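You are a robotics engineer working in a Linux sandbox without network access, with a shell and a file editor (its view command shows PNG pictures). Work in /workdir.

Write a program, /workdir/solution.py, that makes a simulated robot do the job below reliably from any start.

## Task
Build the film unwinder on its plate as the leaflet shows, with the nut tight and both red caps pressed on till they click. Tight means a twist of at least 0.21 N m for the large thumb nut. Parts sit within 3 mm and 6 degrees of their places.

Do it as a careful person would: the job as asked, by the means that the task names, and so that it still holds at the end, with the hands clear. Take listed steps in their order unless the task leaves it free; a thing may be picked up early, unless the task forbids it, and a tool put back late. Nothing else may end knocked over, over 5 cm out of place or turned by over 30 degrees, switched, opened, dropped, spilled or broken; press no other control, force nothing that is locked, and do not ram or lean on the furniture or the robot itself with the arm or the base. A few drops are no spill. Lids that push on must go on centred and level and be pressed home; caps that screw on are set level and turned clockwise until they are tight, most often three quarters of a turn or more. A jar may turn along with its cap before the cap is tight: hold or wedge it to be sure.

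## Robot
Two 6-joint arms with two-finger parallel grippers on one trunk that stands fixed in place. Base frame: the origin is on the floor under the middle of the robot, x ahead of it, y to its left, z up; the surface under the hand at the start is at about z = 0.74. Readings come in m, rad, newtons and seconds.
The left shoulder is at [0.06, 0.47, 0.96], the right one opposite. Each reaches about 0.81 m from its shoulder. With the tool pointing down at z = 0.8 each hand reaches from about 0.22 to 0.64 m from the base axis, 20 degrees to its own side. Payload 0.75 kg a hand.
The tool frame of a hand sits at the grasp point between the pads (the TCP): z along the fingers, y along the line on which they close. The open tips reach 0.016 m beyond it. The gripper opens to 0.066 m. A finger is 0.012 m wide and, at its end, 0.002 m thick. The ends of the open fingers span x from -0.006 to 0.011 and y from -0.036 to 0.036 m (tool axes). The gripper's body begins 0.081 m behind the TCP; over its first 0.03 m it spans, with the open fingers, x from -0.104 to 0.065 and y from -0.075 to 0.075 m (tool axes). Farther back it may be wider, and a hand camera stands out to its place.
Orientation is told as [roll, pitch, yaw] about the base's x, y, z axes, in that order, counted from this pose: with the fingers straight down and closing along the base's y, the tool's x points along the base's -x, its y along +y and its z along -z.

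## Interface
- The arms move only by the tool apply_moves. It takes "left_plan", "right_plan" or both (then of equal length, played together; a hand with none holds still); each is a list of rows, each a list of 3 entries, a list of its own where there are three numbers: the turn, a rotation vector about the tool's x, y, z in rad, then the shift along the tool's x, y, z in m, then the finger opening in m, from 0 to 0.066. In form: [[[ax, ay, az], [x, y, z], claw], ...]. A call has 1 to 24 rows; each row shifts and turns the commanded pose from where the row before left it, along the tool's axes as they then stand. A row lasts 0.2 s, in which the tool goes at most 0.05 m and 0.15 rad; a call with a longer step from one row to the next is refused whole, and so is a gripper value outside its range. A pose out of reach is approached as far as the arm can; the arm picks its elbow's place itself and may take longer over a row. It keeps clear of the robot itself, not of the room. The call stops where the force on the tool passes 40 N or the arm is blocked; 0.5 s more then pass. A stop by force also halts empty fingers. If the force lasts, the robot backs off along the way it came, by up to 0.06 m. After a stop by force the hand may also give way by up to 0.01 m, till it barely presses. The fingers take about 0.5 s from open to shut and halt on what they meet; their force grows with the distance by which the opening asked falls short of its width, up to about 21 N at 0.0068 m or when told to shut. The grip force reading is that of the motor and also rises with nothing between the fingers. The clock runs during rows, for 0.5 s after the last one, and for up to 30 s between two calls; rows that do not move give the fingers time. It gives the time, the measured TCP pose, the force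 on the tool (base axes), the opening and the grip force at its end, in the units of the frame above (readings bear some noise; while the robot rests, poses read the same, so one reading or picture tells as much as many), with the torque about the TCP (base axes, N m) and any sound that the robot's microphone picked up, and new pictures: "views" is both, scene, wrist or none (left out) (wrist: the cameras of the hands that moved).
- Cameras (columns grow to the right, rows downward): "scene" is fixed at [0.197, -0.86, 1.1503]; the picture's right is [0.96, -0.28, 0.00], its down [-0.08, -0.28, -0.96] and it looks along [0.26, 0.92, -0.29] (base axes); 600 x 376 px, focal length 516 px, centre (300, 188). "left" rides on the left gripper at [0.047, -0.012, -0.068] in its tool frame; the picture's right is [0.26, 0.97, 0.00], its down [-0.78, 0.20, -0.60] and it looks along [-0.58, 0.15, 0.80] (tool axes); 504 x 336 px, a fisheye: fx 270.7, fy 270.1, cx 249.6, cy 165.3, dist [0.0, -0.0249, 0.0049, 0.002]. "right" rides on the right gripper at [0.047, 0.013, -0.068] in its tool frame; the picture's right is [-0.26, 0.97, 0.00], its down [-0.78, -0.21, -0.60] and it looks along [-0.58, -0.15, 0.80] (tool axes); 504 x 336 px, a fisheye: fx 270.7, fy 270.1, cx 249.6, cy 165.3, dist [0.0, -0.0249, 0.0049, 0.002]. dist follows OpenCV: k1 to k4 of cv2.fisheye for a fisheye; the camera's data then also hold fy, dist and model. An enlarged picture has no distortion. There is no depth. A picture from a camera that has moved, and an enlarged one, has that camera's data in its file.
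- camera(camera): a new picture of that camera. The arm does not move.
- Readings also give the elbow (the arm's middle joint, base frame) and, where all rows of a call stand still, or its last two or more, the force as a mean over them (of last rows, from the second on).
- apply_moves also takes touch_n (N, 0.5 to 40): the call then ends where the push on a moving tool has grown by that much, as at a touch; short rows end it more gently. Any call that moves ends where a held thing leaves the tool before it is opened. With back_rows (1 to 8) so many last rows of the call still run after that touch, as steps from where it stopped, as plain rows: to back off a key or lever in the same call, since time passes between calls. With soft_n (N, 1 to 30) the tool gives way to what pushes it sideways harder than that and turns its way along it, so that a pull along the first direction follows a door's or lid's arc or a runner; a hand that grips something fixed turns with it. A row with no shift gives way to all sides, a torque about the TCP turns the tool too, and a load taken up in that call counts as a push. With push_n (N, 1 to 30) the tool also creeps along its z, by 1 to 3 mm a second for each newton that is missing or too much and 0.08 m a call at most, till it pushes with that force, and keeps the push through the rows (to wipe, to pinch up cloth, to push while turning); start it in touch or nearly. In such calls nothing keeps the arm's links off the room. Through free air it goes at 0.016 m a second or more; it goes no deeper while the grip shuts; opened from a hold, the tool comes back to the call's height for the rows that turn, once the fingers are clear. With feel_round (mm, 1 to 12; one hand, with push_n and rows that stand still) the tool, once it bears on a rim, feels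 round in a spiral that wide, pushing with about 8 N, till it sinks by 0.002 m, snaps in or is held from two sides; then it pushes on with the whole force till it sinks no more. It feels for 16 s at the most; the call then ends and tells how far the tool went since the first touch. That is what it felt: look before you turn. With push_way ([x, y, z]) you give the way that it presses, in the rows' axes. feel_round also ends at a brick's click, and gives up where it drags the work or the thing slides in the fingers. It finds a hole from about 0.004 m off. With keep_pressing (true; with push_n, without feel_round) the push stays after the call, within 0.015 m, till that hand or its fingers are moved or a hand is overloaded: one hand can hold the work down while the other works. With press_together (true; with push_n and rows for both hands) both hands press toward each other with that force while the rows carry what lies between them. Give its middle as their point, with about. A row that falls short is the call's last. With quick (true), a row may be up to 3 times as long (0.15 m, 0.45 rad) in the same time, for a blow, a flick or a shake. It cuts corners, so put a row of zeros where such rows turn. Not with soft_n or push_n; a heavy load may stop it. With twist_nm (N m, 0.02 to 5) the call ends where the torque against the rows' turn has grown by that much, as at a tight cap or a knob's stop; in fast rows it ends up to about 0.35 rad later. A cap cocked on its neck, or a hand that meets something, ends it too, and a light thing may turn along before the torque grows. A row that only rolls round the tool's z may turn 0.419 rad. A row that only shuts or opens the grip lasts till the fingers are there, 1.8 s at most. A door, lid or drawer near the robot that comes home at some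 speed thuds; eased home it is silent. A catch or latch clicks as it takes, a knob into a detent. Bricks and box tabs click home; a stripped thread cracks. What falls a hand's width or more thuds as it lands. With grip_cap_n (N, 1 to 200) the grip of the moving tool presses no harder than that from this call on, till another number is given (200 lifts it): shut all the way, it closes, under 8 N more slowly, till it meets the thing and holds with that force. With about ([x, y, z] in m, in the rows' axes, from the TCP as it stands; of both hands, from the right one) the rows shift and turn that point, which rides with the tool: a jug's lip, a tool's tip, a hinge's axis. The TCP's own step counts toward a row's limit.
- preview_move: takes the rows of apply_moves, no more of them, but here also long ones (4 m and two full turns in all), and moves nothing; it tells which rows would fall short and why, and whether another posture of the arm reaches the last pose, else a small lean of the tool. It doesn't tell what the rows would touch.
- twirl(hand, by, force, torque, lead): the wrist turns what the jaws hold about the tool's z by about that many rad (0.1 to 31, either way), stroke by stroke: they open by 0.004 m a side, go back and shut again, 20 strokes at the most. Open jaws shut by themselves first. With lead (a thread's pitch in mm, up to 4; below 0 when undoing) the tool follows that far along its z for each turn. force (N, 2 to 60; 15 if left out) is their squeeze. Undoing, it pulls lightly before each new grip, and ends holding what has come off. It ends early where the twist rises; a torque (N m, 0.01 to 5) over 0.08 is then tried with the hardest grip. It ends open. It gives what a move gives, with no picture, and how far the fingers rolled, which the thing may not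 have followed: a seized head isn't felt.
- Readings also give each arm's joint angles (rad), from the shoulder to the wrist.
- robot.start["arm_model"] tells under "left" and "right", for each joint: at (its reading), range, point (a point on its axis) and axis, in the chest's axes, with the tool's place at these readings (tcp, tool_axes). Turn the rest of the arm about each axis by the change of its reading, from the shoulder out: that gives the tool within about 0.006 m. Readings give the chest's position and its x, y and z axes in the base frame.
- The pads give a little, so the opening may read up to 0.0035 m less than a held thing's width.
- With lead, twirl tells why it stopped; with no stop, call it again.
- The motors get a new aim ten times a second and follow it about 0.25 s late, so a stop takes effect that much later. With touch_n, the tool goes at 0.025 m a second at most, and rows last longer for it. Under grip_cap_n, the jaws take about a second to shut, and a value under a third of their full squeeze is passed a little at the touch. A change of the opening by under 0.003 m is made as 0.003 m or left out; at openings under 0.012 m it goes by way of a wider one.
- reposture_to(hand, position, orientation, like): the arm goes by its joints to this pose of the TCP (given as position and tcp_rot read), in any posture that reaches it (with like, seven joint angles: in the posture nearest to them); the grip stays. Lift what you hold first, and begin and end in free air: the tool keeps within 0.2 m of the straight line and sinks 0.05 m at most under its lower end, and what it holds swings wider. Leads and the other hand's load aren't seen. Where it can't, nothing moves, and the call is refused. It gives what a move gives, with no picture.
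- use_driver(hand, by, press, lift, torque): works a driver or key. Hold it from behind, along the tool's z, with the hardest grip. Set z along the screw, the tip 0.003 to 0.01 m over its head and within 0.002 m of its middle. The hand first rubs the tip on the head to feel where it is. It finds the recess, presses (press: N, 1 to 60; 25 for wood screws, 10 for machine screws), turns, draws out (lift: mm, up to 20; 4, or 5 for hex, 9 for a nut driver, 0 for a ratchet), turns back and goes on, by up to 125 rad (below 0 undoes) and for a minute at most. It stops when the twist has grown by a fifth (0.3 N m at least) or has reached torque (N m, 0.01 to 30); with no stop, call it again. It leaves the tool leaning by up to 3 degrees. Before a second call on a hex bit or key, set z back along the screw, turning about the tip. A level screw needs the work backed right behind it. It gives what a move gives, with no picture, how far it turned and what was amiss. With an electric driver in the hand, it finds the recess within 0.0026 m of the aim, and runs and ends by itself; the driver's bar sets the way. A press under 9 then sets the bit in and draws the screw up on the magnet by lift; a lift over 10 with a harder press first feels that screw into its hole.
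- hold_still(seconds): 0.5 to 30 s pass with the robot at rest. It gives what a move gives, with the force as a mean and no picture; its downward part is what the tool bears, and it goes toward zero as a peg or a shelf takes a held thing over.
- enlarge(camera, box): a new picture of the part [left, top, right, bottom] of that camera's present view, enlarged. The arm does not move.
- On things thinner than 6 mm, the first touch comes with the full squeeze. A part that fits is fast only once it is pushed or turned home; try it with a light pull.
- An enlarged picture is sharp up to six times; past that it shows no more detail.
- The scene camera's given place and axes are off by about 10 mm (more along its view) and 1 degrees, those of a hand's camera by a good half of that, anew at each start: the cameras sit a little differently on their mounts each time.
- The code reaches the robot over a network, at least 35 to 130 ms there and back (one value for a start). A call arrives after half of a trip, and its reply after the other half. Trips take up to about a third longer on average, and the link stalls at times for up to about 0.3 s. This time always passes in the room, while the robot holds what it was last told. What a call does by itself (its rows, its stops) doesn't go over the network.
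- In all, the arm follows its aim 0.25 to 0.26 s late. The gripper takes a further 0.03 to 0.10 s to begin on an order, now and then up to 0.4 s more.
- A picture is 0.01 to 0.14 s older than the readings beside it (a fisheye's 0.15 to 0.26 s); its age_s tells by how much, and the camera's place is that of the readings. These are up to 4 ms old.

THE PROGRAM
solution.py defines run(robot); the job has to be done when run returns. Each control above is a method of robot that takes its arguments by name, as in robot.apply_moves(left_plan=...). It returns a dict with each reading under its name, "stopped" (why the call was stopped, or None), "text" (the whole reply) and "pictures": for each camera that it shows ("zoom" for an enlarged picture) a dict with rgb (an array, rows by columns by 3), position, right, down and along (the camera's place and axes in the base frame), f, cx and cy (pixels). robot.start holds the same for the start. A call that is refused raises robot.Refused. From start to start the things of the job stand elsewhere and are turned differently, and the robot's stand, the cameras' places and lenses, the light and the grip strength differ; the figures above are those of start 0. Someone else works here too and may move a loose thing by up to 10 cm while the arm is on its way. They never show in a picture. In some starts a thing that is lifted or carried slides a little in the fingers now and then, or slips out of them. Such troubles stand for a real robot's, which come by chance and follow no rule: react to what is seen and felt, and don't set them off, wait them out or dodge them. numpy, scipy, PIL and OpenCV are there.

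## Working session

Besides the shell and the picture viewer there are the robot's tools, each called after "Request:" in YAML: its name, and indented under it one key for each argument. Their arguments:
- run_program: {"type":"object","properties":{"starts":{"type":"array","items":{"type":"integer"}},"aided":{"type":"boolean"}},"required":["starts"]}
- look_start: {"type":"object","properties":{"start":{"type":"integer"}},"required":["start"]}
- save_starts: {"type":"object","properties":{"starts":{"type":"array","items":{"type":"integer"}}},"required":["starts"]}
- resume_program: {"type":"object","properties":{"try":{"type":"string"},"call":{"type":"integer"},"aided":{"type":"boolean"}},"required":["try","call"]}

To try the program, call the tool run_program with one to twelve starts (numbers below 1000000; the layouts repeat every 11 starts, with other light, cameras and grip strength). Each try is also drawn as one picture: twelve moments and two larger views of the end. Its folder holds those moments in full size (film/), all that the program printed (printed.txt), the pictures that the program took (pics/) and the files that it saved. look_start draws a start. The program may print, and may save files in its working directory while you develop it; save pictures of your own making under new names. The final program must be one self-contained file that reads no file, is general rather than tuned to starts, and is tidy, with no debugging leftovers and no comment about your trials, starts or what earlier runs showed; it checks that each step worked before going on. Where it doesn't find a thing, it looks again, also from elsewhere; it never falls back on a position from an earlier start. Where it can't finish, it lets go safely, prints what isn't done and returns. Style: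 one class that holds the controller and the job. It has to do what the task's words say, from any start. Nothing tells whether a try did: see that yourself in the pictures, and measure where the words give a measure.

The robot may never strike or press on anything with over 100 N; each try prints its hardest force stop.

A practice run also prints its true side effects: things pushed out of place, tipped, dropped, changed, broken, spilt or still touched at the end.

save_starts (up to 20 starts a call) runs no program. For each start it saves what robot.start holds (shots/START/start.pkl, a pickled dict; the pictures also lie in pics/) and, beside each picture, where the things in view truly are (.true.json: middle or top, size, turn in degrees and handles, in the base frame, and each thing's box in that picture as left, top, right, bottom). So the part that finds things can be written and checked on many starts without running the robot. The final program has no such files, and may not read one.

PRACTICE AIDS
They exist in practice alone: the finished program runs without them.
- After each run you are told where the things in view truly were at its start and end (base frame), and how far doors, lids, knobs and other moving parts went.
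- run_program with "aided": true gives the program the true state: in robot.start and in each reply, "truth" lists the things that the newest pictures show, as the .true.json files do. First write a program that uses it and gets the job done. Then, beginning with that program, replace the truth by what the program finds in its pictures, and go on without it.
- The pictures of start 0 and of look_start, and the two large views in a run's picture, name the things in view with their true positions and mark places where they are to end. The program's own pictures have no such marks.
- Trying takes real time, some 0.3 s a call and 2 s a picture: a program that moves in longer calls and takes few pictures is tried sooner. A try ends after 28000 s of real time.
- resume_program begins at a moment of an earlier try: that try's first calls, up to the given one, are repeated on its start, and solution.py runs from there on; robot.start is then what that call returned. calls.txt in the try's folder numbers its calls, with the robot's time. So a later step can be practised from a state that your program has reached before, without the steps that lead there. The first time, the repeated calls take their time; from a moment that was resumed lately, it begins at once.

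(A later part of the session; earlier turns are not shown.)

```bash
cd /workdir && cat src/e_plan.py src/h_hand.py
```

```text
# ------------------------------------------------------------------------------------------ choosing grips

def cell_of(points):
    """Row and column in a map of the bench."""
    size = np.ceil(np.diff(BENCH_AREA)[::2] / CELL - 1e-6).astype(int)
    cells = np.clip(np.rint((np.asarray(points)[..., :2] - BENCH_AREA[::2]) / CELL).astype(int), 0, size - 1)
    return cells[..., 0], cells[..., 1]


def disc_of(radius):
    return cv2.getStructuringElement(cv2.MORPH_ELLIPSE, (2 * round(radius / CELL) + 1,) * 2)


def add_cylinder(heights, middle, radius, top):
    row, column = cell_of(middle)
    outline = cv2.circle(np.zeros(heights.shape, np.uint8), (int(column), int(row)), round(radius / CELL), 1, -1)
    heights[outline > 0] = np.maximum(heights[outline > 0], top)


def covered_cells(views):
    """Where on a map of the bench the views show something other than the bare bench."""
    bare = shown = False
    for view in views:
        colours, seen = bench_map(view, BENCH_AREA, TABLE, CELL)
        bare, shown = bare | seen & bare_bench(view, colours), shown | seen
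    return shown & ~bare


def clutter_heights(covered):
    """Guessed heights of unknown things on the bench: the broader, the taller."""
    taken = np.uint8(covered)
    front, back = cell_of([(PLATFORM_EDGE + 0.07, 0), (BACK_ROW, 0)])[0]
    taken[:front], taken[back:] = 0, np.maximum.accumulate(taken[back:])
    inside = cv2.distanceTransform(taken, cv2.DIST_L2, 3) * CELL
    broad = cv2.dilate(inside, disc_of(14 * MM)) > 12 * MM
    return np.float32(TABLE + taken * np.where(broad, np.clip(0.05 + 1.5 * inside, 0.115, 0.27), 0.012))


def grown(heights):
    """The same map, with the tall things on it somewhat wider and taller."""
    tall = np.where(heights > TABLE + 0.05, heights + 0.02, TABLE)
    return np.maximum(heights, cv2.dilate(np.float32(tall), disc_of(6 * MM)))


def finger_gap(kind):
    """The opening with which the fingers go down around a part."""
    return kind.width + 16 * MM


def hand_points(opening):
    """Points on the underside of the hand, in the tool frame."""
    points = [(x, side * y, TIP_Z - back) for side in (-1, 1) for back in np.array([0, 10, 25, 45, 70, 95]) * MM
              for x in (TIP_X[0] - SPREAD_BACK * back, TIP_X[1] + SPREAD_FRONT * back)
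              for y in (opening / 2, opening / 2 + TIP_THICKNESS + SPREAD_OUT * back)]
    for first, last, half, low, high in HAND_BOXES:
        xs, ys = (np.linspace(a, b, int((b - a) / (9 * MM)) + 2) for a, b in ((first, last), (-half, half)))
        points += [(x, y, high) for x in xs for y in ys] + [(last, y, low) for y in ys]
    return np.array(points)


def grip_pose(kind, lean, side):
    """The tool's pose in the frame of a part that it grips, heading along that frame's x."""
    axes = tool_axes(0, lean)
    pad = np.array([np.mean(TIP_X) + 4 * MM * np.sin(lean), 0, TIP_Z])
    lowest = min(axes[2, 0] * (x - pad[0]) for x in TIP_X)
    return holding(pad, axes, (0, side * kind.offset, kind.height - kind.depth - lowest))


def turned_to(place, heading):
    return pose(place, rotation(heading * UP))


def postures(arm, tools):
    """The arm's shape at tool poses: where the wrist is, how the fingers stand to the forearm, and the upper arm."""
    fingers = tools[..., :3, 2]
    wrist = tools[..., :3, 3] - WRIST_TO_TCP * fingers - arm.shoulder
    reach, azimuth = np.linalg.norm(wrist, axis=-1), bearing(wrist.T)
    fold, lift = (np.arccos(np.clip((reach ** 2 + near ** 2 - far ** 2) / (2 * reach * near), -1, 1))
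                  for near, far in ((FOREARM, UPPER_ARM), (UPPER_ARM, FOREARM)))
    rise = np.arcsin(wrist[..., 2] / reach)
    dip, outwards = fold - rise, fingers[..., 0] * np.cos(azimuth) + fingers[..., 1] * np.sin(azimuth)
    return SimpleNamespace(reach=reach, azimuth=azimuth, elevation=rise + lift,
                           bend=-np.sin(dip) * outwards - np.cos(dip) * fingers[..., 2],
                           along=np.cos(dip) * outwards - np.sin(dip) * fingers[..., 2])


def with_bent_wrist(arm, tool):
    """The tool pose, leaning less where the wrist would come near to straight."""
    shape = postures(arm, tool)
    across = np.array([0, 0, 0, -np.sin(shape.azimuth), np.cos(shape.azimuth), 0])
    return nudged(tool, max(LEAST_BEND - shape.bend, 0) * across)


def posture_costs(arm, tools):
    """How awkward tool poses are: near the end of the arm's reach, or with the wrist straight or twisted."""
    shape = postures(arm, tools)
    twist = np.abs((bearing(tools[:, :3, 1].T) - np.pi / 2 - shape.azimuth + np.pi) % (2 * np.pi) - np.pi)
    lowest = deflected(arm, np.r_[0, arm.limits[SHOULDER, 1], 0.7, 0, 0.5, 0], arm.calibration)[2]
    spare = shape.elevation - np.arcsin(unit(lowest[SHOULDER + 1] - lowest[SHOULDER])[2])
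    cost = (0.4 * twist + np.maximum(shape.reach - LONGEST_REACH + 0.025, 0) * 40
            + np.maximum(0.55 - shape.bend, 0) * 4 + np.maximum(0.07 - spare, 0) * 40)
    possible = ((shape.reach < LONGEST_REACH - 4 * MM) & (shape.reach > 0.25) & (spare > 0.015)
                & (shape.bend > LEAST_BEND) & (shape.along > np.cos(SHARPEST_BEND)) & (twist < 2.0))
    return np.where(possible, cost, np.inf)


def grip_costs(arms, kind, place, rise, heights):
    """The cost of each heading for each way to hold a part at a place, from which it has to rise that far.

    The ways are keyed by hand, lean and the side on which the fingers take an off-centre grip.
    """
    near, wide = (cv2.dilate(heights, disc_of(margin)) for margin in (4 * MM, 12 * MM))
    frames = np.array([turned_to(place, heading) for heading in HEADINGS])
    hand, costs = hand_points(finger_gap(kind)), {}
    for lean in LEANS:
        for side in (-1, 1) if kind.offset else (0,):
            tools = frames @ grip_pose(kind, lean, side)
            points = np.einsum("hij,pj->hpi", tools[:, :3, :3], hand) + tools[:, None, :3, 3]
            crowding = sum(weight * np.maximum(level[cell_of(points)] + margin - points[..., 2], 0).max(axis=1)
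                           for level, margin, weight in ((near, 0, 1500), (wide, 6 * MM, 60)))
            for arm in arms:
                posture = np.maximum(posture_costs(arm, tools), posture_costs(arm, pose(rise * UP) @ tools))
                costs[arm.hand, lean, side] = crowding + posture + abs(lean - 0.05) + 3 * max(lean - 0.55, 0)
    return costs


def discourage(costs, way, heading):
    """Raises the cost of the grips that are much like one that was tried before."""
    for (hand, lean, _), row in costs.items():
        if hand == way[0]:
            row += 1.5 * np.exp(-((HEADINGS - heading) / 0.6) ** 2 - ((lean - way[1]) / 0.4) ** 2)


def best_transfer(taking, leaving):
    """The cheapest way to hold a part at both ends of a transfer, with its cost and both headings."""
    way = min(taking, key=lambda each: taking[each].min() + leaving[each].min())
    return SimpleNamespace(way=way, cost=taking[way].min() + leaving[way].min(),
                           taking=HEADINGS[taking[way].argmin()], leaving=HEADINGS[leaving[way].argmin()])


def best_stroke(costs):
    """The way to hold a part that allows the longest turn, with the headings at which that begins and ends."""
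    strokes = []
    for way, row in costs.items():
        bounds = np.flatnonzero(np.diff(np.r_[0, row < min(row.min() + 1.5, 6.0), 0]))
        strokes += [SimpleNamespace(way=way, first=HEADINGS[end - 1], last=HEADINGS[start],
                                    merit=HEADINGS[end - 1] - HEADINGS[start] - 2 * row[start:end].mean())
                    for start, end in bounds.reshape(-1, 2)]
    return max(strokes, key=lambda stroke: stroke.merit, default=None)


    # --------------------------------------------------------------------------------------------- handling

    def seat(self, part, level=None):
        """The place on a part's post at a level over the plate; without one, where the part is to come to rest."""
        return carried(self.plate, (*part.post, part.level if level is None else level))

    def from_seat(self, part, frame):
        """How far a frame lies beside a part's seat, and how far above."""
        offset = frame[:3, 3] - self.seat(part)
        return np.linalg.norm(offset[:2]), offset[2]

    def costs(self, part, place, post=None):
        top = self.plate[2, 3] + SPINDLE_TOP + 8 * MM if post else CARRY_HEIGHT
        return grip_costs(self.arms.values(), part.kind, place, max(top - place[2], 0), self.heights(part, post))

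    def free_places(self, part):
        room = cv2.distanceTransform(np.uint8(self.heights(part) < TABLE + MM), cv2.DIST_L2, 5) * CELL
        places = np.array([(x, y, TABLE) for x in np.arange(0.29, 0.5, 0.02) for y in np.arange(-0.3, 0.21, 0.02)])
        places = places[room[cell_of(places)] > part.kind.radius + 15 * MM]
        return places[::len(places) // 30 + 1]

    def plan(self, part):
        """How to take a part to its seat or, if no one grip reaches both, to a free place on the way."""
        taking, leaving = self.costs(part, part.frame[:3, 3]), self.costs(part, self.seat(part), part.post)
        if part.kind is NUT:
            leaving = {way: np.max([np.roll(row, shift) for shift in range(7)], axis=0) for way, row in leaving.items()}
        for tried in part.tries:
            discourage(taking, tried.way, tried.taking)
            discourage(leaving, tried.way, tried.leaving)
        best = best_transfer(taking, leaving)
        best.stop = None
        if best.cost > RELAY_COST + 1:
            for stop in self.free_places(part):
                between = self.costs(part, stop)
                first = best_transfer(taking, between)
                first.cost, first.stop = first.cost + best_transfer(between, leaving).cost + RELAY_COST, stop
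                best = min(best, first, key=lambda each: each.cost)
        if not np.isfinite(best.cost):
            self.doubt(part, "is out of reach")
        return best

    def plan_righting(self, part):
        """How to take a toppled part to a free place and a heading at which the hand has room to tilt it."""
        taking, plans = self.costs(part, part.frame[:3, 3]), []
        for row in taking.values() if part.kind.stance == LYING else ():
            row[np.abs(np.sin(HEADINGS - bearing(part.frame[:3, 0]))) > 0.08] = np.inf
        for tried in part.tries:
            discourage(taking, tried.way, tried.taking)
        for stop in self.free_places(part):
            costs = self.costs(part, stop)
            plans.append(best_transfer(taking, {way: row + sum(costs[way[0], lean, 0] for lean in TILTING)
                                                for way, row in costs.items()}))
            plans[-1].stop = stop
        if not any(np.isfinite(plan.cost) for plan in plans):
            self.doubt(part, "lies out of reach")
        return min(plans, key=lambda plan: plan.cost)

    def doubt(self, part, reason):
        self.mistaken.append((part.kind.name, part.frame))
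        part.frame = None
        raise Mishap(f"the {part.kind.name} {reason}")

    def lower(self, arm, goal, point, step, slack=0.0):
        """Lowers the tool onto the goal, steering a point of it on the way. False if it meets something first.

        Sideways misses within the slack are left alone: there a post does the guiding.
        The lowest pose is kept as the arm's touch.
        """
        if apart(self.within_reach(arm, goal), goal) > MM:
            raise Mishap(f"the {arm.hand} arm does not reach that far")
        free, easy = [FRICTION_PUSH] * 2, (arm.aim, arm.way)
        for _ in range(40):
            miss, arm.touch = self.miss(arm, goal, point), self.tool(arm)
            if miss[2] > -0.5 * MM:
                return True
            off = np.linalg.norm(miss[:2]) + 1e-9
            down = min(step, max(-0.5 * miss[2], 1.5 * MM))
            self.correct(arm, np.r_[0.6 * miss[:2] * max(1 - slack / off, 0), -down, 0.6 * miss[3:]], point)
            push = self.force(arm)[2] - np.median(free)
            sank = self.miss(arm, goal, point)[2] - miss[2] > 0.5 * down
            if push > (2.5 * TOUCH if sank else TOUCH):
                break
            if sank and push < TOUCH:
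                free.append(self.force(arm)[2])
                easy = (arm.aim, arm.way)
        arm.touch = self.tool(arm)
        self.ease_off(arm, *easy)
        return False

    def peck(self, arm, goal, point):
        """Lifts a part off what it touched, sets it down again over the goal and rubs it round. True if it sinks."""
        easy, level = (arm.aim, arm.way), carried(arm.touch, point)[2]
        over = np.r_[self.miss(arm, goal, point)[:2], level - carried(self.tool(arm), point)[2]]
        shifts = [(over[2] + 3 * MM) * UP] + [over + height * MM * UP for height in (3, 3, 1, -1, -2)]
        shifts += list(arc_edge(over - 3 * MM * UP, 0.9 * MM, 8, None)[0]) + [over - 3 * MM * UP]
        self.follow(arm, [arm.angles + self.fine_step(arm, shift, point) for shift in shifts])
        if carried(self.tool(arm), point)[2] < level - 1.2 * MM:
            return True
        self.ease_off(arm, *easy)
        return False

    def best_fit(self, view, part, guesses, spread, span):
        """The best fit of a part from a number of guesses; a very good one ends the search."""
        fits = []
        for guess, reach in [(guess, reach) for guess in guesses for reach in (span, 0)]:
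            fits.append(fit_part(view, part.kind, guess, spread, reach, lambda points: self.hidden(view, points, part)))
            if fits[-1].share > 0.85:
                break
        fit = max(fits, key=lambda each: each.share * min(each.count, 60))
        return fit.frame if fit.share > 0.55 and fit.count > 35 else None

    def measure(self, arm, part):
        """Finds a standing part in a close picture, to a fraction of a millimetre; a toppled one needs less care."""
        if part.kind.stance != UPRIGHT:
            return
        kind, (x, y) = part.kind, part.frame[:2, 3]
        view = self.look_at(arm, carried(part.frame, (0, 0, kind.height / 2)), kind.radius + kind.height / 2 + 25 * MM)
        found = find_parts([view], kind, (x - 0.09, x + 0.09, y - 0.09, y + 0.09))
        guesses = [part.frame] + [frame for _, frame in found if np.linalg.norm(frame[:2, 3] - (x, y)) < 0.03]
        frame = self.best_fit(view, part, guesses, STANDING_SPREAD, 10 * MM)
        if frame is None:
            self.doubt(part, "is not where it was seen")
        part.frame = pose(frame[:3, 3])

    def inspect(self, arm, part, level):
        """Looks for a part on its post, first near a level. True if it is there."""
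        kind = part.kind
        view = self.look_at(arm, self.seat(part, level + kind.height / 2), kind.radius + kind.height / 2 + 25 * MM)
        levels = [level, *np.arange(part.level, self.top_of(part) + MM, 7 * MM)]
        part.frame = self.best_fit(view, part, [pose(self.seat(part, each)) for each in levels],
                                   [0.002, 0.002, 0.004, 0.05, 0.05, 0.001], 5 * MM)
        return self.on_post(part)

    def on_post(self, part):
        return part.frame is not None and self.from_seat(part, part.frame)[0] < 5 * MM

    @staticmethod
    def top_of(part):
        return SPINDLE_TOP if part.post == SPINDLE_AT else POST_TOP

    def approach(self, arm, part, grip, heading):
        """Measures a part from a safe height and from just above, and goes down round it with open fingers."""
        pad, over = (0, 0, TIP_Z), part.kind.depth + 22 * MM

        def goal(height=0.0):
            return turned_to(part.frame[:3, 3] + height * UP, heading) @ grip

        self.engage(arm)
        self.rise(arm, TRAVEL_HEIGHT)
        height = max(TRAVEL_HEIGHT - goal()[2, 3], over + 15 * MM)
        self.glide(arm, [goal() @ pose((0, 0, height / goal()[2, 2]))], 0.045, FULL_OPENING)
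        self.measure(arm, part)
        self.glide(arm, [goal(height), goal(over + 8 * MM)], opening=finger_gap(part.kind))
        self.settle(arm, goal(over), pad, 3 * MM, 4 * MM, 4 * MM)
        self.measure(arm, part)
        self.settle(arm, goal(over - 8 * MM), pad, 1.5 * MM, 3 * MM, 8 * MM)
        self.lower(arm, goal(), pad, 6 * MM)
        if self.miss(arm, goal(), pad)[2] < -3 * MM:
            self.clutter = grown(self.clutter)
            raise Mishap(f"the hand met something at the {part.kind.name}")
        self.settle(arm, goal(), pad, 1.0 * MM, 3 * MM, 3 * MM, 4)

    def grip(self, arm, part, grip, heading):
        self.set_opening(arm, part.kind.width - SQUEEZE)
        arm.load, part.held = part, inverse(self.tool(arm)) @ turned_to(part.frame[:3, 3], heading)
        part.held[1, 3] = inverse(grip)[1, 3]
        self.check_hold(arm)

    def take(self, part, way, heading):
        """Picks a part up. Gives the arm that holds it."""
        hand, lean, side = way
        arm, grip = self.arms[hand], grip_pose(part.kind, lean, side)
        self.approach(arm, part, grip, heading)
        self.grip(arm, part, grip, heading)
        self.lift(arm)
        return arm

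    def holds(self, arm):
        return abs(self.width(arm) + 1.5 * MM - arm.load.kind.width) < 3 * MM

    def check_hold(self, arm):
        if not self.holds(arm):
            raise Mishap(f"the {arm.load.kind.name} is not held")

    def held_frame(self, arm):
        return self.tool(arm) @ arm.load.held

    def is_seated(self, arm):
        """Whether the held part is so far down its post that it may be let go."""
        beside, above = self.from_seat(arm.load, self.held_frame(arm))
        return beside < 3 * MM and above < MM and (arm.load.clicked or arm.load.kind is not CAP)

    def lift(self, arm, height=CARRY_HEIGHT):
        """Raises the held part's foot to a height."""
        self.rise(arm, self.tool(arm)[2, 3] + height - self.held_frame(arm)[2, 3])
        self.check_hold(arm)

    def gauge(self, arm):
        """Measures how the part sits between the fingers. False if it can't be made out."""
        part, kind = arm.load, arm.load.kind
        view = self.look_at(arm, carried(self.held_frame(arm), (0, 0, kind.height / 2)),
                            kind.radius + kind.height / 2 + 12 * MM)
        self.check_hold(arm)
        pad = pose((np.mean(TIP_X), 0, TIP_Z - 4 * MM))
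        slides = [pose((x * MM, 0, z * MM), rotation([0, turn, 0])) for x, z, turn in SLIDES]
        frame = self.best_fit(view, part, [view.tool @ pad @ slide @ inverse(pad) @ part.held for slide in slides],
                              [0.003] * 3 + [0.06, 0.06, 0.001], 4 * MM)
        if frame is not None:
            part.held = inverse(view.tool) @ frame
        return frame is not None

    def carrying(self, arm, place, heading):
        """The tool pose that stands the held part upright at a place."""
        return turned_to(place, heading) @ inverse(arm.load.held)

    def carry(self, arm, place, heading):
        self.glide(arm, [self.carrying(arm, np.r_[place[:2], max(CARRY_HEIGHT, place[2])], heading)])
        if place[2] < CARRY_HEIGHT - 0.03:
            self.glide(arm, [self.carrying(arm, place + 8 * MM * UP, heading)])
        self.settle(arm, self.carrying(arm, place, heading), arm.load.held[:3, 3], 2 * MM, 4 * MM, 5 * MM)
        self.check_hold(arm)

    def let_go(self, arm):
        part, arm.load = arm.load, None
        part.frame = pose((self.tool(arm) @ part.held)[:3, 3])
        self.set_opening(arm, finger_gap(part.kind) - 2 * MM)

    def withdraw(self, arm):
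        tool = self.tool(arm)
        self.glide(arm, [raised(tool, 8 * MM), raised(tool, 30 * MM)], 0.01)

    def put_down(self, arm, place, heading):
        self.carry(arm, place + 15 * MM * UP, heading)
        if arm.load.kind.stance == UPRIGHT:
            self.gauge(arm)
        goal = self.within_reach(arm, self.carrying(arm, place - 15 * MM * UP, heading))
        self.lower(arm, goal, arm.load.held[:3, 3], 4 * MM)
        self.let_go(arm)
        self.withdraw(arm)

    def thread_on(self, arm, part, heading):
        """Lowers the held part over its post until it rests at its level."""
        hover = self.top_of(part) + 13 * MM
        for _ in range(3):
            self.lift(arm, self.seat(part, hover)[2])
            self.carry(arm, self.seat(part, hover), heading)
            self.sight_plate(self.look_at(arm, self.plate[:3, 3], 0.13), self.plate, (8, 4, 3))
            if not self.gauge(arm):
                raise Mishap(f"the {part.kind.name} sits badly in the fingers")
            goal = self.carrying(arm, self.seat(part, hover), heading)
            self.settle(arm, goal, part.held[:3, 3], MM, 10 * MM, 7 * MM, 6)
            if self.work_down(arm, part, heading):
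                return
        raise Mishap(f"the {part.kind.name} does not go on")

    def work_down(self, arm, part, heading):
        """Lowers a part past the post's tip and shoulder, pecking round where it catches. True at its level."""
        foot, deepest = part.held[:3, 3], part.level - 4 * MM
        guided = max(self.top_of(part) - 18 * MM, deepest)

        def over(axis, level):
            return self.carrying(arm, np.r_[axis[:2], self.plate[2, 3] + level], heading)

        for index in range(PECKS):
            axis = self.seat(part) + rotation(2.4 * index * UP) @ (0.8 * MM * np.sqrt(max(index - 1, 0)), 0, 0)
            if index == 0 or self.peck(arm, over(axis, 0), foot):
                if self.lower(arm, over(axis, guided), foot, 2.5 * MM, 0.2 * MM):
                    self.lower(arm, over(self.held_frame(arm)[:3, 3], deepest), foot, 5 * MM, MM)
                self.check_hold(arm)
                beside, above = self.from_seat(part, arm.touch @ part.held)
                if above < (2.5 if part.kind is NUT else 5) * MM:
                    return beside < 5 * MM
        return False
```

```bash
cd /workdir && cat src/f_ctrl.py src/g_job.py
```

```text
class Mishap(Exception):
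    """An attempt at a step went wrong."""


class UnwinderBuilder:
    """The controller of both arms and the job that they do."""

    def __init__(self, robot):
        self.robot = robot
        self.reading = robot.start
        self.arms = {hand: self.make_arm(hand) for hand in HANDS}
        self.sounds = []
        self.plate = None
        self.black_side = None
        self.sightings = []
        self.parts, self.mistaken, self.clutter, self.searches = [], [], None, 0

    # ------------------------------------------------------------------------------------------- readings

    def make_arm(self, hand):
        start = self.robot.start
        model = start["arm_model"][hand]
        chest = pose(start["chest position"], np.array(start["chest axes"]).T)
        arm = SimpleNamespace(hand=hand, rest=np.array(model["at"])[JOINTS], limits=np.array(model["range"])[JOINTS])
        arm.points = carried(chest, np.array(model["point"])[JOINTS])
        arm.axes = unit(np.array(model["axis"])[JOINTS] @ chest[:3, :3].T)
        arm.rest_tool = chest @ pose(model["tcp"], self.squared(np.array(model["tool_axes"]).T))
        arm.shoulder = arm.points[SHOULDER]
        arm.calibration = np.zeros(len(CALIBRATION_SPREAD))
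        arm.mount = inverse(self.read_tool(arm)) @ self.read_camera(start["pictures"][hand])
        picture = np.float32(start["pictures"][hand]["rgb"])
        arm.bench = np.median(picture[tinted(picture, BENCH)], axis=0)
        arm.angles = arm.rest
        self.read_joints(arm)
        arm.aim, arm.way, arm.opening = arm.angles.copy(), np.zeros(6), FULL_OPENING
        arm.edges, arm.touch = list(SHOULDER_LEADS), None
        arm.side, arm.parked, arm.astray, arm.load = np.sign(arm.shoulder[1]), False, False, None
        return arm

    @staticmethod
    def squared(axes):
        left, _, right = np.linalg.svd(axes)
        return left @ right

    def read_tool(self, arm):
        roll, pitch, yaw = self.reading[arm.hand + "_tcp_rot"]
        axes = rotation([0, 0, yaw]) @ rotation([0, pitch, 0]) @ rotation([roll, 0, 0]) @ DOWNWARD
        return pose(self.reading[arm.hand + "_position"], axes)

    def read_camera(self, picture):
        axes = np.array([picture["right"], picture["down"], picture["along"]]).T
        return pose(picture["position"], self.squared(axes))

    def read_joints(self, arm):
        """The joint angles, from the pose reading, which is finer than their own."""
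        coarse = np.array(self.reading[arm.hand + "_joint angles"])[JOINTS]
        arm.angles = solve_joints(lambda angles: forward(arm, angles), self.read_tool(arm), coarse)

    def call(self, control, **arguments):
        try:
            self.reading = control(**arguments)
        except self.robot.Refused as refusal:
            raise Mishap(f"a call was refused: {refusal}") from refusal
        self.sounds.append(str(self.reading.get("heard", "")))
        for arm in self.arms.values():
            self.read_joints(arm)

    def width(self, arm):
        return self.reading[arm.hand + "_opening"]

    def force(self, arm):
        return np.array(self.reading[arm.hand + "_wrist_force"])

    def twist(self, arm):
        """The torque against a clockwise turn, about the tool's z."""
        return -np.array(self.reading[arm.hand + "_moment"]) @ self.read_tool(arm)[:3, 2]

    def tool(self, arm):
        """Where the tool truly is."""
        return deflected(arm, arm.angles, arm.calibration)[0]

    def joints_for(self, arm, goal, near):
        return solve_joints(lambda angles: deflected(arm, angles, arm.calibration), goal, near)

    # --------------------------------------------------------------------------------------------- motion

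    def send(self, arm, aims, opening=None):
        """Commands a series of joint aims, one row each unless a step is too long."""
        if opening is not None:
            arm.opening = float(np.clip(opening, 0, FULL_OPENING))
        rows, last = [], forward(arm, arm.aim)[0]
        for aim in aims:
            goal = forward(arm, aim)[0]
            step = gap(goal, last)
            count = int(max(np.linalg.norm(step[:3]) / 0.049, np.linalg.norm(step[3:]) / 0.148,
                            np.abs(aim - arm.aim).max() / 0.3))
            for _ in range(count + 1):
                part = step / (count + 1)
                rows.append([(part[3:] @ last[:3, :3]).tolist(), (part[:3] @ last[:3, :3]).tolist(), arm.opening])
                last = nudged(last, part)
            arm.aim, last = aim, goal
        arm.astray, astray = True, arm.astray
        for first in range(0, len(rows), 24):
            self.call(self.robot.apply_moves, **{arm.hand + "_plan": rows[first:first + 24]})
            if self.reading["stopped"] or any("out of reach" in key for key in self.reading):
                arm.aim, arm.way = arm.angles.copy(), np.zeros(6)
                raise Mishap(f"the {arm.hand} arm stopped: {self.reading['stopped'] or 'out of reach'}")
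        arm.astray = astray

    def regain(self, arm):
        """After a stop, commands the pose at which the arm stands, so that its aim is known again."""
        if arm.astray:
            angles = arm.angles
            self.call(self.robot.reposture_to, hand=arm.hand, position=list(self.reading[arm.hand + "_position"]),
                      orientation=list(self.reading[arm.hand + "_tcp_rot"]),
                      like=list(self.reading[arm.hand + "_joint angles"]))
            arm.aim, arm.way, arm.astray = angles, np.zeros(6), False

    def follow(self, arm, path, opening=None, afresh=False):
        """Takes the joints along a path of angles. Each aim leads its joint to the edge of the dead band.

        A lead that has built up is kept while its joint keeps its way, unless the path starts afresh.
        Where the shoulder's edges lie is learnt from free moves near the bench.
        """
        aims, lead, first, last = [], arm.aim - arm.angles, arm.angles, arm.angles
        if afresh:
            lead = np.clip(lead, *USUAL_LEADS)
        for angles in path:
            moving = np.abs(angles - last) > 4e-4
            way = np.where(moving, np.sign(angles - last), arm.way)
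            lead = lead + PLAY * (way - arm.way)
            down = way[SHOULDER]
            edge = arm.edges[int(down > 0)]
            if moving[SHOULDER] and (afresh or down != arm.way[SHOULDER] or down * (edge - lead[SHOULDER]) > 0.022):
                lead[SHOULDER] = edge - (0 if afresh else 0.003 * down)
            aims.append(np.clip(angles + np.clip(lead, *LARGEST_LEADS), *arm.limits.T))
            arm.way, last = way, angles
        self.send(arm, aims, opening)
        free = abs(self.force(arm)[2]) < FRICTION_PUSH + TOUCH and self.tool(arm)[2, 3] < TRAVEL_HEIGHT + 0.02
        if free and moving[SHOULDER] and down * (arm.angles - first)[SHOULDER] > 0.004:
            arm.edges[int(down > 0)] += 0.35 * ((arm.aim - arm.angles)[SHOULDER] - edge)

    def ease_off(self, arm, aim, way):
        """Goes back to an earlier aim, at which the tool did not press, and to the way that the joints had then."""
        self.send(arm, [aim])
        arm.way = way

    def within_reach(self, arm, goal):
        """The goal, drawn in towards the shoulder as far as the arm's length demands."""
        wrist = carried(goal, (0, 0, -WRIST_TO_TCP)) - arm.shoulder
        excess = np.linalg.norm(wrist[:2]) - np.sqrt(LONGEST_REACH ** 2 - wrist[2] ** 2)
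        return nudged(goal, np.r_[-max(excess, 0) * unit(wrist[:2]), 0, 0, 0, 0])

    def glide(self, arm, goals, pace=0.035, opening=None):
        """Moves the tool through the goals on straight lines, at most pace a row, easing in and out."""
        path, tool, angles = [], self.tool(arm), arm.angles
        for goal in goals:
            step = gap(goal, tool)
            count = int(max(np.linalg.norm(step[:3]) / pace, np.linalg.norm(step[3:]) / 0.12) * 1.2) + 1
            for share in np.arange(1, count + 1) / count:
                eased = share - 0.2 * np.sin(2 * np.pi * share) / (2 * np.pi)
                on_the_way = with_bent_wrist(arm, nudged(tool, step * eased))
                angles = self.joints_for(arm, self.within_reach(arm, on_the_way), angles)
                path.append(angles)
            tool = goal
        self.follow(arm, path, opening, True)

    def miss(self, arm, goal, point):
        """How far a point of the tool, and the tool's axes, are from where the goal puts them."""
        return gap(self.within_reach(arm, goal) @ pose(point), self.tool(arm) @ pose(point))

    def correct(self, arm, miss, point):
        """One small step that takes out a miss, above all its sideways part, sparing joints a turn round."""
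        tool, axes, points = deflected(arm, arm.angles, arm.calibration)
        weights = 1 / np.array([0.2 * MM, 0.2 * MM, 1.0 * MM, 0.006, 0.006, 0.02])
        matrix = jacobian(axes, points, carried(tool, point)) * weights[:, None]
        free = np.ones(6, bool)
        for _ in range(3):
            step = np.zeros(6)
            step[free] = np.linalg.solve(matrix[:, free].T @ matrix[:, free] + 400 * np.eye(free.sum()),
                                         matrix[:, free].T @ (miss * weights))
            futile = (step * arm.way < 0) & (np.abs(step) < LEAST_TURN_ROUND)
            futile[SHOULDER] &= abs(miss[2]) < 1.4 * MM
            if not futile.any():
                break
            free &= ~futile
        self.follow(arm, [arm.angles + step])

    def fine_step(self, arm, shift, point):
        """The joint step that shifts a point of the tool with the wrist and, if it is to rise or sink, the elbow."""
        tool, axes, points = deflected(arm, arm.angles, arm.calibration)
        shares = np.array([0.1, 0, len(shift) > 2, 1, 1, 0])
        matrix = jacobian(axes, points, carried(tool, point))[:len(shift)] * shares
        return shares * (matrix.T @ np.linalg.solve(matrix @ matrix.T + 1e-5 * np.eye(len(shift)), shift))

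    def trim(self, arm, miss, point):
        """Takes out a small sideways miss."""
        step = self.fine_step(arm, miss[:2], point)
        step[(step * arm.way < 0) & (np.abs(step) < LEAST_TURN_ROUND)] = 0
        self.follow(arm, [arm.angles + step])

    def settle(self, arm, goal, point, sideways=0.4 * MM, above=1.0 * MM, below=3.0 * MM, tries=14):
        """Closes in on a goal, if possible from above, until a point of the tool is within the tolerances."""
        for _ in range(tries):
            if self.force(arm)[2] > FRICTION_PUSH + 3 * TOUCH:
                raise Mishap(f"the {arm.hand} hand met something")
            miss = self.miss(arm, goal, point)
            off, level = np.linalg.norm(miss[:2]), -above < miss[2] < below
            if not level or off > 2.5 * MM or np.linalg.norm(miss[3:5]) > 0.025:
                miss[2] = 0 if level else miss[2] + (0.5 * above if miss[2] < 0 else 0)
                self.correct(arm, 0.8 * miss, point)
            elif off > sideways:
                self.trim(arm, 0.8 * miss, point)
            else:
                return True
        return False

    def set_opening(self, arm, opening):
        self.send(arm, [arm.aim] * 2, opening)

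    # ---------------------------------------------------------------------------------- pictures, calibration

    def look(self, arm, box):
        """An enlarged picture by the arm's camera, with the camera's true place."""
        self.call(self.robot.hold_still, seconds=0.5)
        picture = self.robot.enlarge(camera=arm.hand, box=[int(value) for value in box])["pictures"]["zoom"]
        read = self.read_camera(picture) @ inverse(arm.mount)
        image = np.float32(np.minimum(picture["rgb"] * BENCH_COLOUR * arm.bench[1] / arm.bench, 255))
        view = SimpleNamespace(arm=arm, image=cv2.GaussianBlur(image, (0, 0), 0.8), exposure=arm.bench[1],
                               focal=picture["f"], centre=np.array([picture["cx"], picture["cy"]]),
                               angles=solve_joints(lambda angles: forward(arm, angles), read, arm.angles),
                               opening=self.width(arm), covers=[part for part in self.parts if part.fitted])
        return self.locate(view)

    @staticmethod
    def true_mount(arm, calibration):
        return nudged(arm.mount, calibration[11:])

    def locate(self, view):
        view.tool = deflected(view.arm, view.angles, view.arm.calibration)[0]
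        view.camera = view.tool @ self.true_mount(view.arm, view.arm.calibration)
        return view

    def note_sighting(self, view, fit, of_plate):
        """Keeps a fit as evidence for the calibration."""
        turn = np.kron(np.eye(2), (np.eye(4) if of_plate else view.tool)[:3, :3])
        covariance = np.linalg.inv(turn.T @ fit.information @ turn + np.eye(6))
        floor = np.diag(np.square([0.2 * MM] * 3 + [0.001] * 3)) * (1 if of_plate else 4)
        self.sightings.append(SimpleNamespace(
            arm=view.arm, angles=view.angles, of_plate=of_plate, seen=inverse(view.camera) @ fit.frame,
            weight=np.linalg.cholesky(np.linalg.inv(covariance + floor)).T))

    def sight_fingers(self, view):
        known = any(each.arm is view.arm and not each.of_plate for each in self.sightings)
        fit = fit_model(view, lambda eye: finger_edges(view.opening), view.tool, [0.007] * 3 + [0.007] * 3,
                        (8, 4, 3) if known else (60, 40, 20, 10, 5, 3), lambda points: np.zeros(len(points), bool))
        if fit.share > 0.5:
            self.note_sighting(view, fit, False)
            self.calibrate()
            self.locate(view)
        return fit.share > 0.5

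    def fit_plate(self, view, guess, spans):
        return fit_model(view, lambda eye: plate_edges(eye, self.black_side), guess,
                         [0.02] * 3 + [0.06] * 3, spans, lambda points: self.hidden(view, points))

    def sight_plate(self, view, guess, spans):
        fit = self.fit_plate(view, guess, spans)
        good = fit.share > 0.5 and fit.count > 50
        if good:
            self.note_sighting(view, fit, True)
            self.calibrate()
            self.locate(view)
        return good

    def calibrate(self):
        """Fits the plate's place and both arms' unknowns to all sightings so far."""
        size = len(CALIBRATION_SPREAD)
        for _ in range(3):
            plate = np.eye(4) if self.plate is None else self.plate
            unknowns = np.concatenate([np.zeros(4)] + [arm.calibration for arm in self.arms.values()])
            unknowns[2] = 0 if self.plate is None else plate[2, 3] - TABLE - PLATE_THICKNESS
            normal = np.diag(1 / np.square(np.r_[1, 1, 0.005, 1, CALIBRATION_SPREAD, CALIBRATION_SPREAD]))
            pull = -normal @ unknowns
            for each in self.sightings:
                columns = np.r_[:4, 4 + size * HANDS.index(each.arm.hand) + np.arange(size)]
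                miss, matrix = self.sighting_miss(each, plate)
                miss, matrix = each.weight @ miss, each.weight @ matrix
                trust = 1 / (1 + miss @ miss / 30)
                normal[np.ix_(columns, columns)] += trust * matrix.T @ matrix
                pull[columns] -= trust * matrix.T @ miss
            step = np.linalg.solve(normal, pull)
            if self.plate is not None:
                self.plate = nudged(plate, np.r_[step[:3], 0, 0, step[3]])
            for arm, change in zip(self.arms.values(), step[4:].reshape(2, size)):
                arm.calibration = arm.calibration + change

    def sighting_miss(self, sighting, plate):
        """By how much a sighting disagrees with the calibration, and how that changes with the unknowns."""
        arm = sighting.arm
        mount = self.true_mount(arm, arm.calibration)
        tool, axes, points = deflected(arm, sighting.angles, arm.calibration)
        base = tool if sighting.of_plate else np.eye(4)
        camera = base @ mount
        seen = camera @ sighting.seen
        matrix = np.zeros((6, 4 + len(CALIBRATION_SPREAD)))
        matrix[:3, -6:-3] = base[:3, :3]
        matrix[:, -3:] = jacobian(base[:3, :3].T, camera[:3, 3], seen[:3, 3])
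        if not sighting.of_plate:
            return gap(seen, np.eye(4)), matrix
        levers = -np.cross(axes, carried(tool, (0, 0, -0.1)) - points)[:, 2]
        matrix[[0, 1, 2, 5], [0, 1, 2, 3]] = -1
        matrix[:, 4:10] = jacobian(axes, points, seen[:3, 3])
        matrix[:, 10:15] = matrix[:, 5:10] * levers[1:]
        return gap(seen, plate), matrix

    # ----------------------------------------------------------------------------------------------- survey

    def look_at(self, arm, place, radius):
        """A close picture of a place."""
        local = carried(inverse(self.tool(arm) @ self.true_mount(arm, arm.calibration)), place)
        middle = FISHEYE_CENTRE + FISHEYE_FOCAL * np.arctan2(np.hypot(*local[:2]), local[2]) * unit(local[:2])
        half = min(FISHEYE_FOCAL * np.arctan2(radius, np.linalg.norm(local)), 200)
        middle = np.clip(middle, 30, 2 * FISHEYE_CENTRE - 30)
        room = np.minimum(np.minimum(middle, 2 * FISHEYE_CENTRE - middle), half)
        return self.look(arm, np.r_[middle - room, middle + room])

    def hidden(self, view, points, but=None):
        """Which points are hidden in a view by the fingers, by parts other than the given one, or by its post."""
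        hidden = behind_fingers(view, points)
        if but is not None:
            foot = self.seat(but, 0)
            hidden |= behind_cylinder(view.camera[:3, 3] - foot, points - foot, 4.5 * MM, 0, self.top_of(but))
        for part in self.parts:
            if part is not but and part.frame is not None:
                frame = view.tool @ part.held if part is view.arm.load else part.frame
                hidden |= behind_placed_part(view, part.kind, frame, points, 1.5 * MM)
        return hidden

    def rise(self, arm, height):
        """Straight up, unless the tool is that high already."""
        tool = self.tool(arm)
        if tool[2, 3] < height - 5 * MM:
            self.glide(arm, [raised(tool, height - tool[2, 3])])

    def park(self, arm):
        if not arm.parked:
            self.rise(arm, 0.93)
            self.glide(arm, [pose((0.27, 0.35 * arm.side, 1.0), tool_axes(-0.4 * arm.side, 0))], 0.045)
            arm.parked = True

    def engage(self, arm):
        """Clears the bench for one arm."""
        for other in self.arms.values():
            if other is not arm:
                self.park(other)
        arm.parked = False

    def overview(self, shift):
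        """Pictures of the whole bench from both hands."""
        views = []
        for arm in sorted(self.arms.values(), key=lambda each: each.parked):
            self.rise(arm, 0.93)
            for x, lean in ((0.3, 0.0), (0.44, 0.1)):
                place = (x + shift[0], 0.15 * arm.side - 0.05 + shift[1], 1.04)
                self.glide(arm, [pose(place, tool_axes(-0.1 * arm.side, lean))], 0.045, FULL_OPENING)
                views.append(self.look(arm, (70, 0, 430, 200)))
            arm.parked = False
        return views

    def locate_plate(self, views):
        """Finds the plate's outline in the overview, and from close by which way round it lies."""
        for view in views:
            self.sight_fingers(view)
        score, guess, view = max((find_plate(self.locate(view), BENCH_AREA) + (view,) for view in views),
                                 key=lambda each: each[0])
        if score < 0.5:
            return False
        guess = self.fit_plate(view, guess, (16, 8, 4)).frame
        for arm in sorted(self.arms.values(), key=lambda each: np.linalg.norm(guess[:3, 3] - each.shoulder)):
            view = self.view_place(arm, guess[:3, 3], *PLATE_VIEWS[0])
            frame, side = find_black_mark(view, self.fit_plate(view, guess, (40, 20, 10, 5, 3)).frame)
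            if frame is not None:
                self.black_side = side
                self.plate = turned_to(np.r_[frame[:2, 3], TABLE + PLATE_THICKNESS], bearing(frame[:3, 0]))
                if self.sight_plate(view, frame, (8, 4, 3)):
                    return True
                self.plate = self.black_side = None
        return False

    def view_place(self, arm, place, turn, lean, height, opening):
        """A picture of a place, from a posture over it."""
        self.engage(arm)
        axes = tool_axes(bearing(place - arm.shoulder) + turn, lean)
        sight = unit(axes @ (-0.22, 0, 1))
        goal = holding(arm.mount[:3, 3], axes, place + sight * (height + 0.06 - place[2]) / sight[2])
        self.glide(arm, [raised(goal, height - goal[2, 3])], opening=opening)
        view = self.look(arm, (85, 0, 415, 240))
        self.sight_fingers(view)
        return view

    def calibrate_arm(self, arm):
        views = []
        for posture in PLATE_VIEWS + PLATE_VIEWS:
            view = self.view_place(arm, self.plate[:3, 3], *posture)
            if self.sight_plate(view, self.plate, (40, 20, 10, 5, 3)):
                views.append(view)
            if len(views) == len(PLATE_VIEWS):
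                return views
        raise Mishap(f"the {arm.hand} arm could not be calibrated on the plate")

    def take_stock(self, views):
        """Finds the loose parts in the views, and maps what else stands on the bench.

        A place counts less where it adjoins something large, or where a closer look has already failed.
        A part that the views don't show keeps the place at which it was last seen.
        """
        views = [self.locate(view) for view in views]
        covered = covered_cells(views)
        _, labels, blobs, _ = cv2.connectedComponentsWithStats(np.uint8(covered))
        areas = np.where(covered, blobs[labels, cv2.CC_STAT_AREA], 0) * CELL ** 2
        wanting, found = [part for part in self.parts if not part.fitted], []
        for kind in {part.kind.name: part.kind for part in wanting}.values():
            found += [(score, frame, kind) for score, frame in find_parts(views, kind, BENCH_AREA)]
            found += [(0.55, part.frame, kind) for part in wanting if part.kind is kind and part.frame is not None]

        def merit(score, frame, kind):
            doubts = sum(name == kind.name and apart(frame, at) < 15 * MM for name, at in self.mistaken)
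            joined = areas[cell_of(frame[:3, 3])] > 12 * kind.radius * (kind.radius + kind.height)
            return (score - 0.25 * joined + 4 * kind.radius) / (1 + doubts)

        for part in wanting:
            part.frame = None
        for _, frame, kind in sorted(found, key=lambda each: -merit(*each)):
            part = next((part for part in wanting if part.kind is kind and part.frame is None), None)
            clear = all(apart(frame, other.frame) > max(other.kind.radius, kind.radius)
                        for other in self.parts if other.frame is not None)
            if part is not None and clear and frame[0, 3] > PLATFORM_EDGE and not self.on_plate(frame[:3, 3]):
                part.frame = frame
        self.clutter = np.full(covered.shape, TABLE, np.float32)
        self.clutter = clutter_heights(covered & (cv2.dilate(self.heights(), disc_of(10 * MM)) < TABLE + MM))

    def on_plate(self, place):
        return (np.abs(carried(inverse(self.plate), place)[:2]) < PLATE_HALF).all()

    def heights(self, but=None, post=None):
        """A map of how high things stand, without one part and the post that it goes on."""
        heights = self.clutter.copy()
        heights[:cell_of((PLATFORM_EDGE - 4 * MM, 0))[0]] = PLATFORM_TOP
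        corners = carried(self.plate, np.array([(-1, -1, 0), (1, -1, 0), (1, 1, 0), (-1, 1, 0)]) * (*PLATE_HALF, 0))
        cv2.fillConvexPoly(heights, np.int32(cell_of(corners)[::-1]).T.copy(), float(self.plate[2, 3]))
        for at, top in [(SPINDLE_AT, SPINDLE_TOP)] + [(at, POST_TOP) for at in POSTS_AT]:
            if at != post:
                add_cylinder(heights, carried(self.plate, (*at, 0)), 5 * MM, self.plate[2, 3] + top)
        for part in self.parts:
            if part is not but and part.frame is not None and not (part.fitted and part.post == post):
                for radius, _, top in part.kind.solid:
                    add_cylinder(heights, part.frame[:3, 3], radius, part.frame[2, 3] + top)
        return heights

    def survey(self):
        """Finds the plate and the parts, and calibrates both arms."""
        for shift in SURVEY_SHIFTS:
            views = self.overview(shift)
            if self.locate_plate(views):
                break
        else:
            raise Mishap("the plate was not found")
        for arm in sorted(self.arms.values(), key=lambda each: each.parked):
            views += self.calibrate_arm(arm)
        black, white = POSTS_AT[self.black_side], POSTS_AT[1 - self.black_side]
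        steps = [(WASHER, SPINDLE_AT, 0), (HUB, SPINDLE_AT, 8), (ROLL, SPINDLE_AT, 11), (DISC, SPINDLE_AT, 41),
                 (NUT, SPINDLE_AT, 63.5), (WHITE_ROLLER, white, 0), (BLACK_ROLLER, black, 0),
                 (CAP, white, 45), (CAP, black, 45)]
        self.parts = [SimpleNamespace(kind=kind, post=post, level=level * MM, frame=None, held=None, tries=[],
                                      strokes=[], twists=[], clicked=False, fitted=False)
                      for kind, post, level in steps]
        self.take_stock(views)
        return True
```

```bash
cd /workdir && cat dev/fall.py; cat dev/log.py | head -80; grep -n "ADVANCE\|>>>\|examine\|plan_righting\|Mishap\|stand_up" runs/056_start96003/log.txt | cut -c1-220 | tail -70
```

```text
_take = UnwinderBuilder.take
def take(self, part, way, heading):
    arm = _take(self, part, way, heading)
    if part.kind.name in STANCES and not getattr(part, 'dropped', False):
        part.dropped = True
        tool = self.tool(arm); rng = np.random.default_rng(int(abs(tool[0, 3]) * 1e7))
        az = bearing(tool[:3, 3] - arm.shoulder); out = np.array([np.cos(az), np.sin(az), 0])
        turn = rng.choice([-1, 1]) * rng.uniform(.6, .85) * out if rng.random() < .5 or way[1] > .3 else -(.95 - way[1]) * np.cross(UP, out)
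        self.glide(arm, [nudged(tool, np.r_[0, 0, 0, turn])]); print('DROP', part.kind.name, tool[:2, 3] * 1e3)
        self.set_opening(arm, part.kind.width + 10 * MM); self.check_hold(arm)
    return arm
UnwinderBuilder.take = take

import pickle, time, traceback, builtins, os
np.set_printoptions(linewidth=220, suppress=True, precision=1)
OUT = open('log.txt', 'w')
def P(*a): builtins.print(*a, file=OUT, flush=True)
def print(*a): P('>>>', NCALL[0], *a); builtins.print(NCALL[0], *a)
NCALL = [0]; KEYS = set(); VIEWS = []; TRUTH = [None]
class Counted:
    def __init__(s, r): s.r = r; s.start = r.start; s.Refused = r.Refused; KEYS.update(r.start)
    def __getattr__(s, n):
        f = getattr(s.r, n)
        def g(**k):
            NCALL[0] += 1
            out = f(**k)
            if out.get('truth'): TRUTH[0] = out['truth']
            new = [x for x in out if x not in KEYS and not any(w in x for w in ('joints allow', 'mean force', 'times; it', 'stops so far', 'truth'))]
            if new or out.get('stopped'): P('   !!', NCALL[0], n, {x: out[x] for x in new}, out.get('stopped'))
            return out
        return g
def traced(name, show=None):
    f = getattr(UnwinderBuilder, name)
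    def g(self, *a, **k):
        n0 = NCALL[0]; r = f(self, *a, **k)
        P(f'[{n0}-{NCALL[0]} t={self.reading["clock"]:.0f}] {name}', r if isinstance(r, (bool, np.bool_, float, str)) else '', show(self, r, *a, **k) if show else '')
        return r
    setattr(UnwinderBuilder, name, g)
def onp(s, p): return carried(inverse(s.plate), p) * 1e3
_correct = UnwinderBuilder.correct
def correct(self, arm, miss, point, *a, **k):
    p0 = carried(self.tool(arm), point); r = _correct(self, arm, miss, point, *a, **k); p = carried(self.tool(arm), point)
    P('      c', NCALL[0], 'ask', miss[:3] * 1e3, 'got', (p - p0) * 1e3, 'at', onp(self, p), 'F', self.force(arm), 'lead', (arm.aim - arm.angles) * 1e3, 'w %.1f' % (self.width(arm) * 1e3))
    return r
UnwinderBuilder.correct = correct
_look = UnwinderBuilder.look
def look(self, arm, box):
    v = _look(self, arm, box); v.call = NCALL[0]; VIEWS.append(v); return v
UnwinderBuilder.look = look
_fit_part = fit_part
def fit_part(view, kind, guess, *a, **k):
    f = _fit_part(view, kind, guess, *a, **k)
    if f.share * min(f.count, 60) >= getattr(view, 'best', 0): view.fit = (kind.name, guess, f.frame); view.best = f.share * min(f.count, 60)
    P('    fit', NCALL[0], kind.name, 'share %.2f n %d' % (f.share, f.count), 'moved', gap(f.frame, guess) * 1e3, 'tilt', f.frame[:2, 2] * 1e3); return f
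_fit_plate = UnwinderBuilder.fit_plate
def fit_plate(self, view, guess, spans):
    f = _fit_plate(self, view, guess, spans); P('    plate', NCALL[0], view.arm.hand, 'share %.2f n %d' % (f.share, f.count), 'moved', gap(f.frame, guess) * 1e3); return f
UnwinderBuilder.fit_plate = fit_plate
_best_stroke = best_stroke
def best_stroke(c): r = _best_stroke(c); P('stroke', r.way[0], np.round([r.way[1], r.first, r.last, r.merit], 2).tolist()); return r
for n in ('settle', 'lower', 'peck'): traced(n, lambda s, r, arm, goal, point, *a, **k: s.miss(arm, goal, point) * 1e3)
traced('plan', lambda s, r, part: (part.kind.name, r.way[0], np.round([*r.way[1:], r.cost, r.taking, r.leaving], 2).tolist(), r.stop))
traced('take_stock', lambda s, r, *a: [(p.kind.name, None if p.frame is None else np.round(p.frame[:3, 3] * 1e3).astype(int).tolist()) for p in s.parts])
traced('grip', lambda s, r, arm, *a: 'width %.1f force %.1f' % (s.width(arm) * 1e3, s.reading[arm.hand + '_grip_force']))
traced('inspect', lambda s, r, arm, part, *a: (part.kind.name, None if part.frame is None else onp(s, part.frame[:3, 3])))
traced('work_down', lambda s, r, arm, part, *a: (part.kind.name, onp(s, s.held_frame(arm)[:3, 3])))
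traced('wring', lambda s, r, arm, nut, *a: (np.array(nut.twists[-14:]) * 100).round().astype(int).tolist())
traced('swing', lambda s, r, arm, place, grip, a, z: ('h %.2f' % z, onp(s, (s.tool(arm) @ inverse(grip))[:3, 3]), s.force(arm), 'tw %.2f Mz %.2f w %.1f' % (s.twist(arm), s.reading[arm.hand + '_moment'][2], s.width(arm) * 1e3)))
traced('examine', lambda s, r, arm, part: (part.kind.name, 'stance', part.kind.stance, part.frame[:3, 3] * 1e3, '%.2f' % bearing(part.frame[:3, 0])))
traced('plan_righting', lambda s, r, part: (part.kind.name, r.way[0], np.round([*r.way[1:], r.cost, r.taking, r.leaving, *r.stop], 2).tolist()))
for n in ('thread_on', 'let_go', 'gauge', 'measure', 'survey', 'press_cap', 'start_nut', 'tighten', 'recover', 'put_down', 'search'): traced(n)
def save(b, name='state'):
    d = dict(vars(b)); d['robot'] = d['reading'] = None
    pickle.dump(d, open(f'{name}.pkl', 'wb'))
def dump():
    for v in VIEWS: v.image = np.uint8(v.image + .5); v.covers = [SimpleNamespace(kind=p.kind, frame=p.frame) for p in v.covers]
    pickle.dump(VIEWS, open('views.pkl', 'wb'))
def restore(robot, path):
    b = UnwinderBuilder.__new__(UnwinderBuilder); r, rd = Counted(robot), (robot.start if 'left_position' in robot.start else robot.hold_still(seconds=.5)); KEYS.update(rd)
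    vars(b).update(pickle.load(open(path, 'rb'))); b.robot, b.reading = r, rd
    for a in b.arms.values(): b.read_joints(a)
    K = {k.name: k for k in (WASHER, HUB, ROLL, DISC, NUT, WHITE_ROLLER, BLACK_ROLLER, CAP)}
    for p in b.parts: p.kind = K[p.kind.name]; p.strokes = getattr(p, 'strokes', [])
    return b
_glide = UnwinderBuilder.glide
def glide(self, arm, goals, *a, **k):
    r = _glide(self, arm, goals, *a, **k)
    P('      g', NCALL[0], arm.hand[0], 'to', goals[-1][:3, 3] * 1e3, 'miss', self.miss(arm, goals[-1], (0, 0, 0)) * 1e3, 'lead', (arm.aim - arm.angles) * 1e3, 'q3 %.2f' % arm.angles[2], 'F', self.force(arm), 'edges', np.array(arm.edges) * 1e3)
    return r
UnwinderBuilder.glide = glide
_best_fit = UnwinderBuilder.best_fit
def best_fit(self, view, part, guesses, spread, span):
34:ADVANCE 48 brake washer
59:>>> 71 DROP brake washer [ 446.5 -153.2]
60:>>> 72 Mishap: the brake washer is not held.
64:ADVANCE 74 brake washer
146:[101-107 t=130] examine  ('brake washer', 'stance', 0, array([ 429.6, -161.9,  740.1]), '0.00')
148:ADVANCE 107 brake washer
207:ADVANCE 160 brake washer
208:ADVANCE 160 roll hub
268:ADVANCE 212 roll hub
269:ADVANCE 212 film roll
332:ADVANCE 267 film roll
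333:ADVANCE 267 clamp disc
415:ADVANCE 315 clamp disc
416:ADVANCE 315 thumb nut
442:>>> 335 DROP thumb nut [ 646.8 -236.4]
443:>>> 336 Mishap: the thumb nut is not held.
447:ADVANCE 338 thumb nut
477:[365-371 t=375] examine  ('thumb nut', 'stance', 0, array([ 658.4, -229.2,  741.3]), '0.00')
479:ADVANCE 371 thumb nut
538:ADVANCE 420 thumb nut
748:ADVANCE 586 white roller
775:>>> 607 DROP white roller [ 444.2 -325.6]
776:>>> 608 Mishap: the white roller is not held.
780:ADVANCE 610 white roller
850:[637-643 t=772] examine  ('white roller', 'stance', 0, array([564., -56., 740.]), '0.00')
852:ADVANCE 643 white roller
857:>>> 646 Mishap: the white roller is not where it was seen.
860:ADVANCE 647 white roller
930:[674-680 t=813] examine  ('white roller', 'stance', 1, array([ 433.6, -295.9,  740. ]), '-1.14')
932:ADVANCE 680 white roller
933:[680-680 t=813] plan_righting  ('white roller', 'right', [0.07, 0.0, 5.64, -1.2, 2.4, 0.33, -0.02, 0.74])
985:>>> 726 Mishap: the right arm stopped: out of reach.
988:ADVANCE 728 white roller
989:[728-728 t=872] plan_righting  ('white roller', 'left', [0.07, 0.0, 4.76, -0.0, -2.25, 0.39, 0.06, 0.74])
1006:>>> 743 Mishap: the hand met something at the white roller.
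1009:ADVANCE 744 white roller
1010:[744-744 t=897] plan_righting  ('white roller', 'right', [-0.3, 0.0, 5.76, -0.0, 2.4, 0.33, -0.02, 0.74])
1027:>>> 757 Mishap: the hand met something at the white roller.
1030:ADVANCE 758 white roller
1031:[758-758 t=917] plan_righting  ('white roller', 'right', [0.52, 0.0, 6.17, -0.0, 2.4, 0.33, -0.02, 0.74])
1046:>>> 768 Mishap: the hand met something at the white roller.
1049:ADVANCE 769 white roller
1050:[769-769 t=932] plan_righting  ('white roller', 'left', [0.52, 0.0, 6.21, -0.0, -2.25, 0.39, 0.06, 0.74])
1067:>>> 781 Mishap: the hand met something at the white roller.
1070:ADVANCE 782 white roller
1071:[782-782 t=952] plan_righting  ('white roller', 'left', [-0.08, 0.0, 6.37, -0.0, -2.25, 0.39, 0.06, 0.74])
1085:>>> 791 Mishap: the hand met something at the white roller.
1086:>>> 791 Giving up: the hand met something at the white roller. Not fitted: white roller, black roller, red cap, red cap.
```

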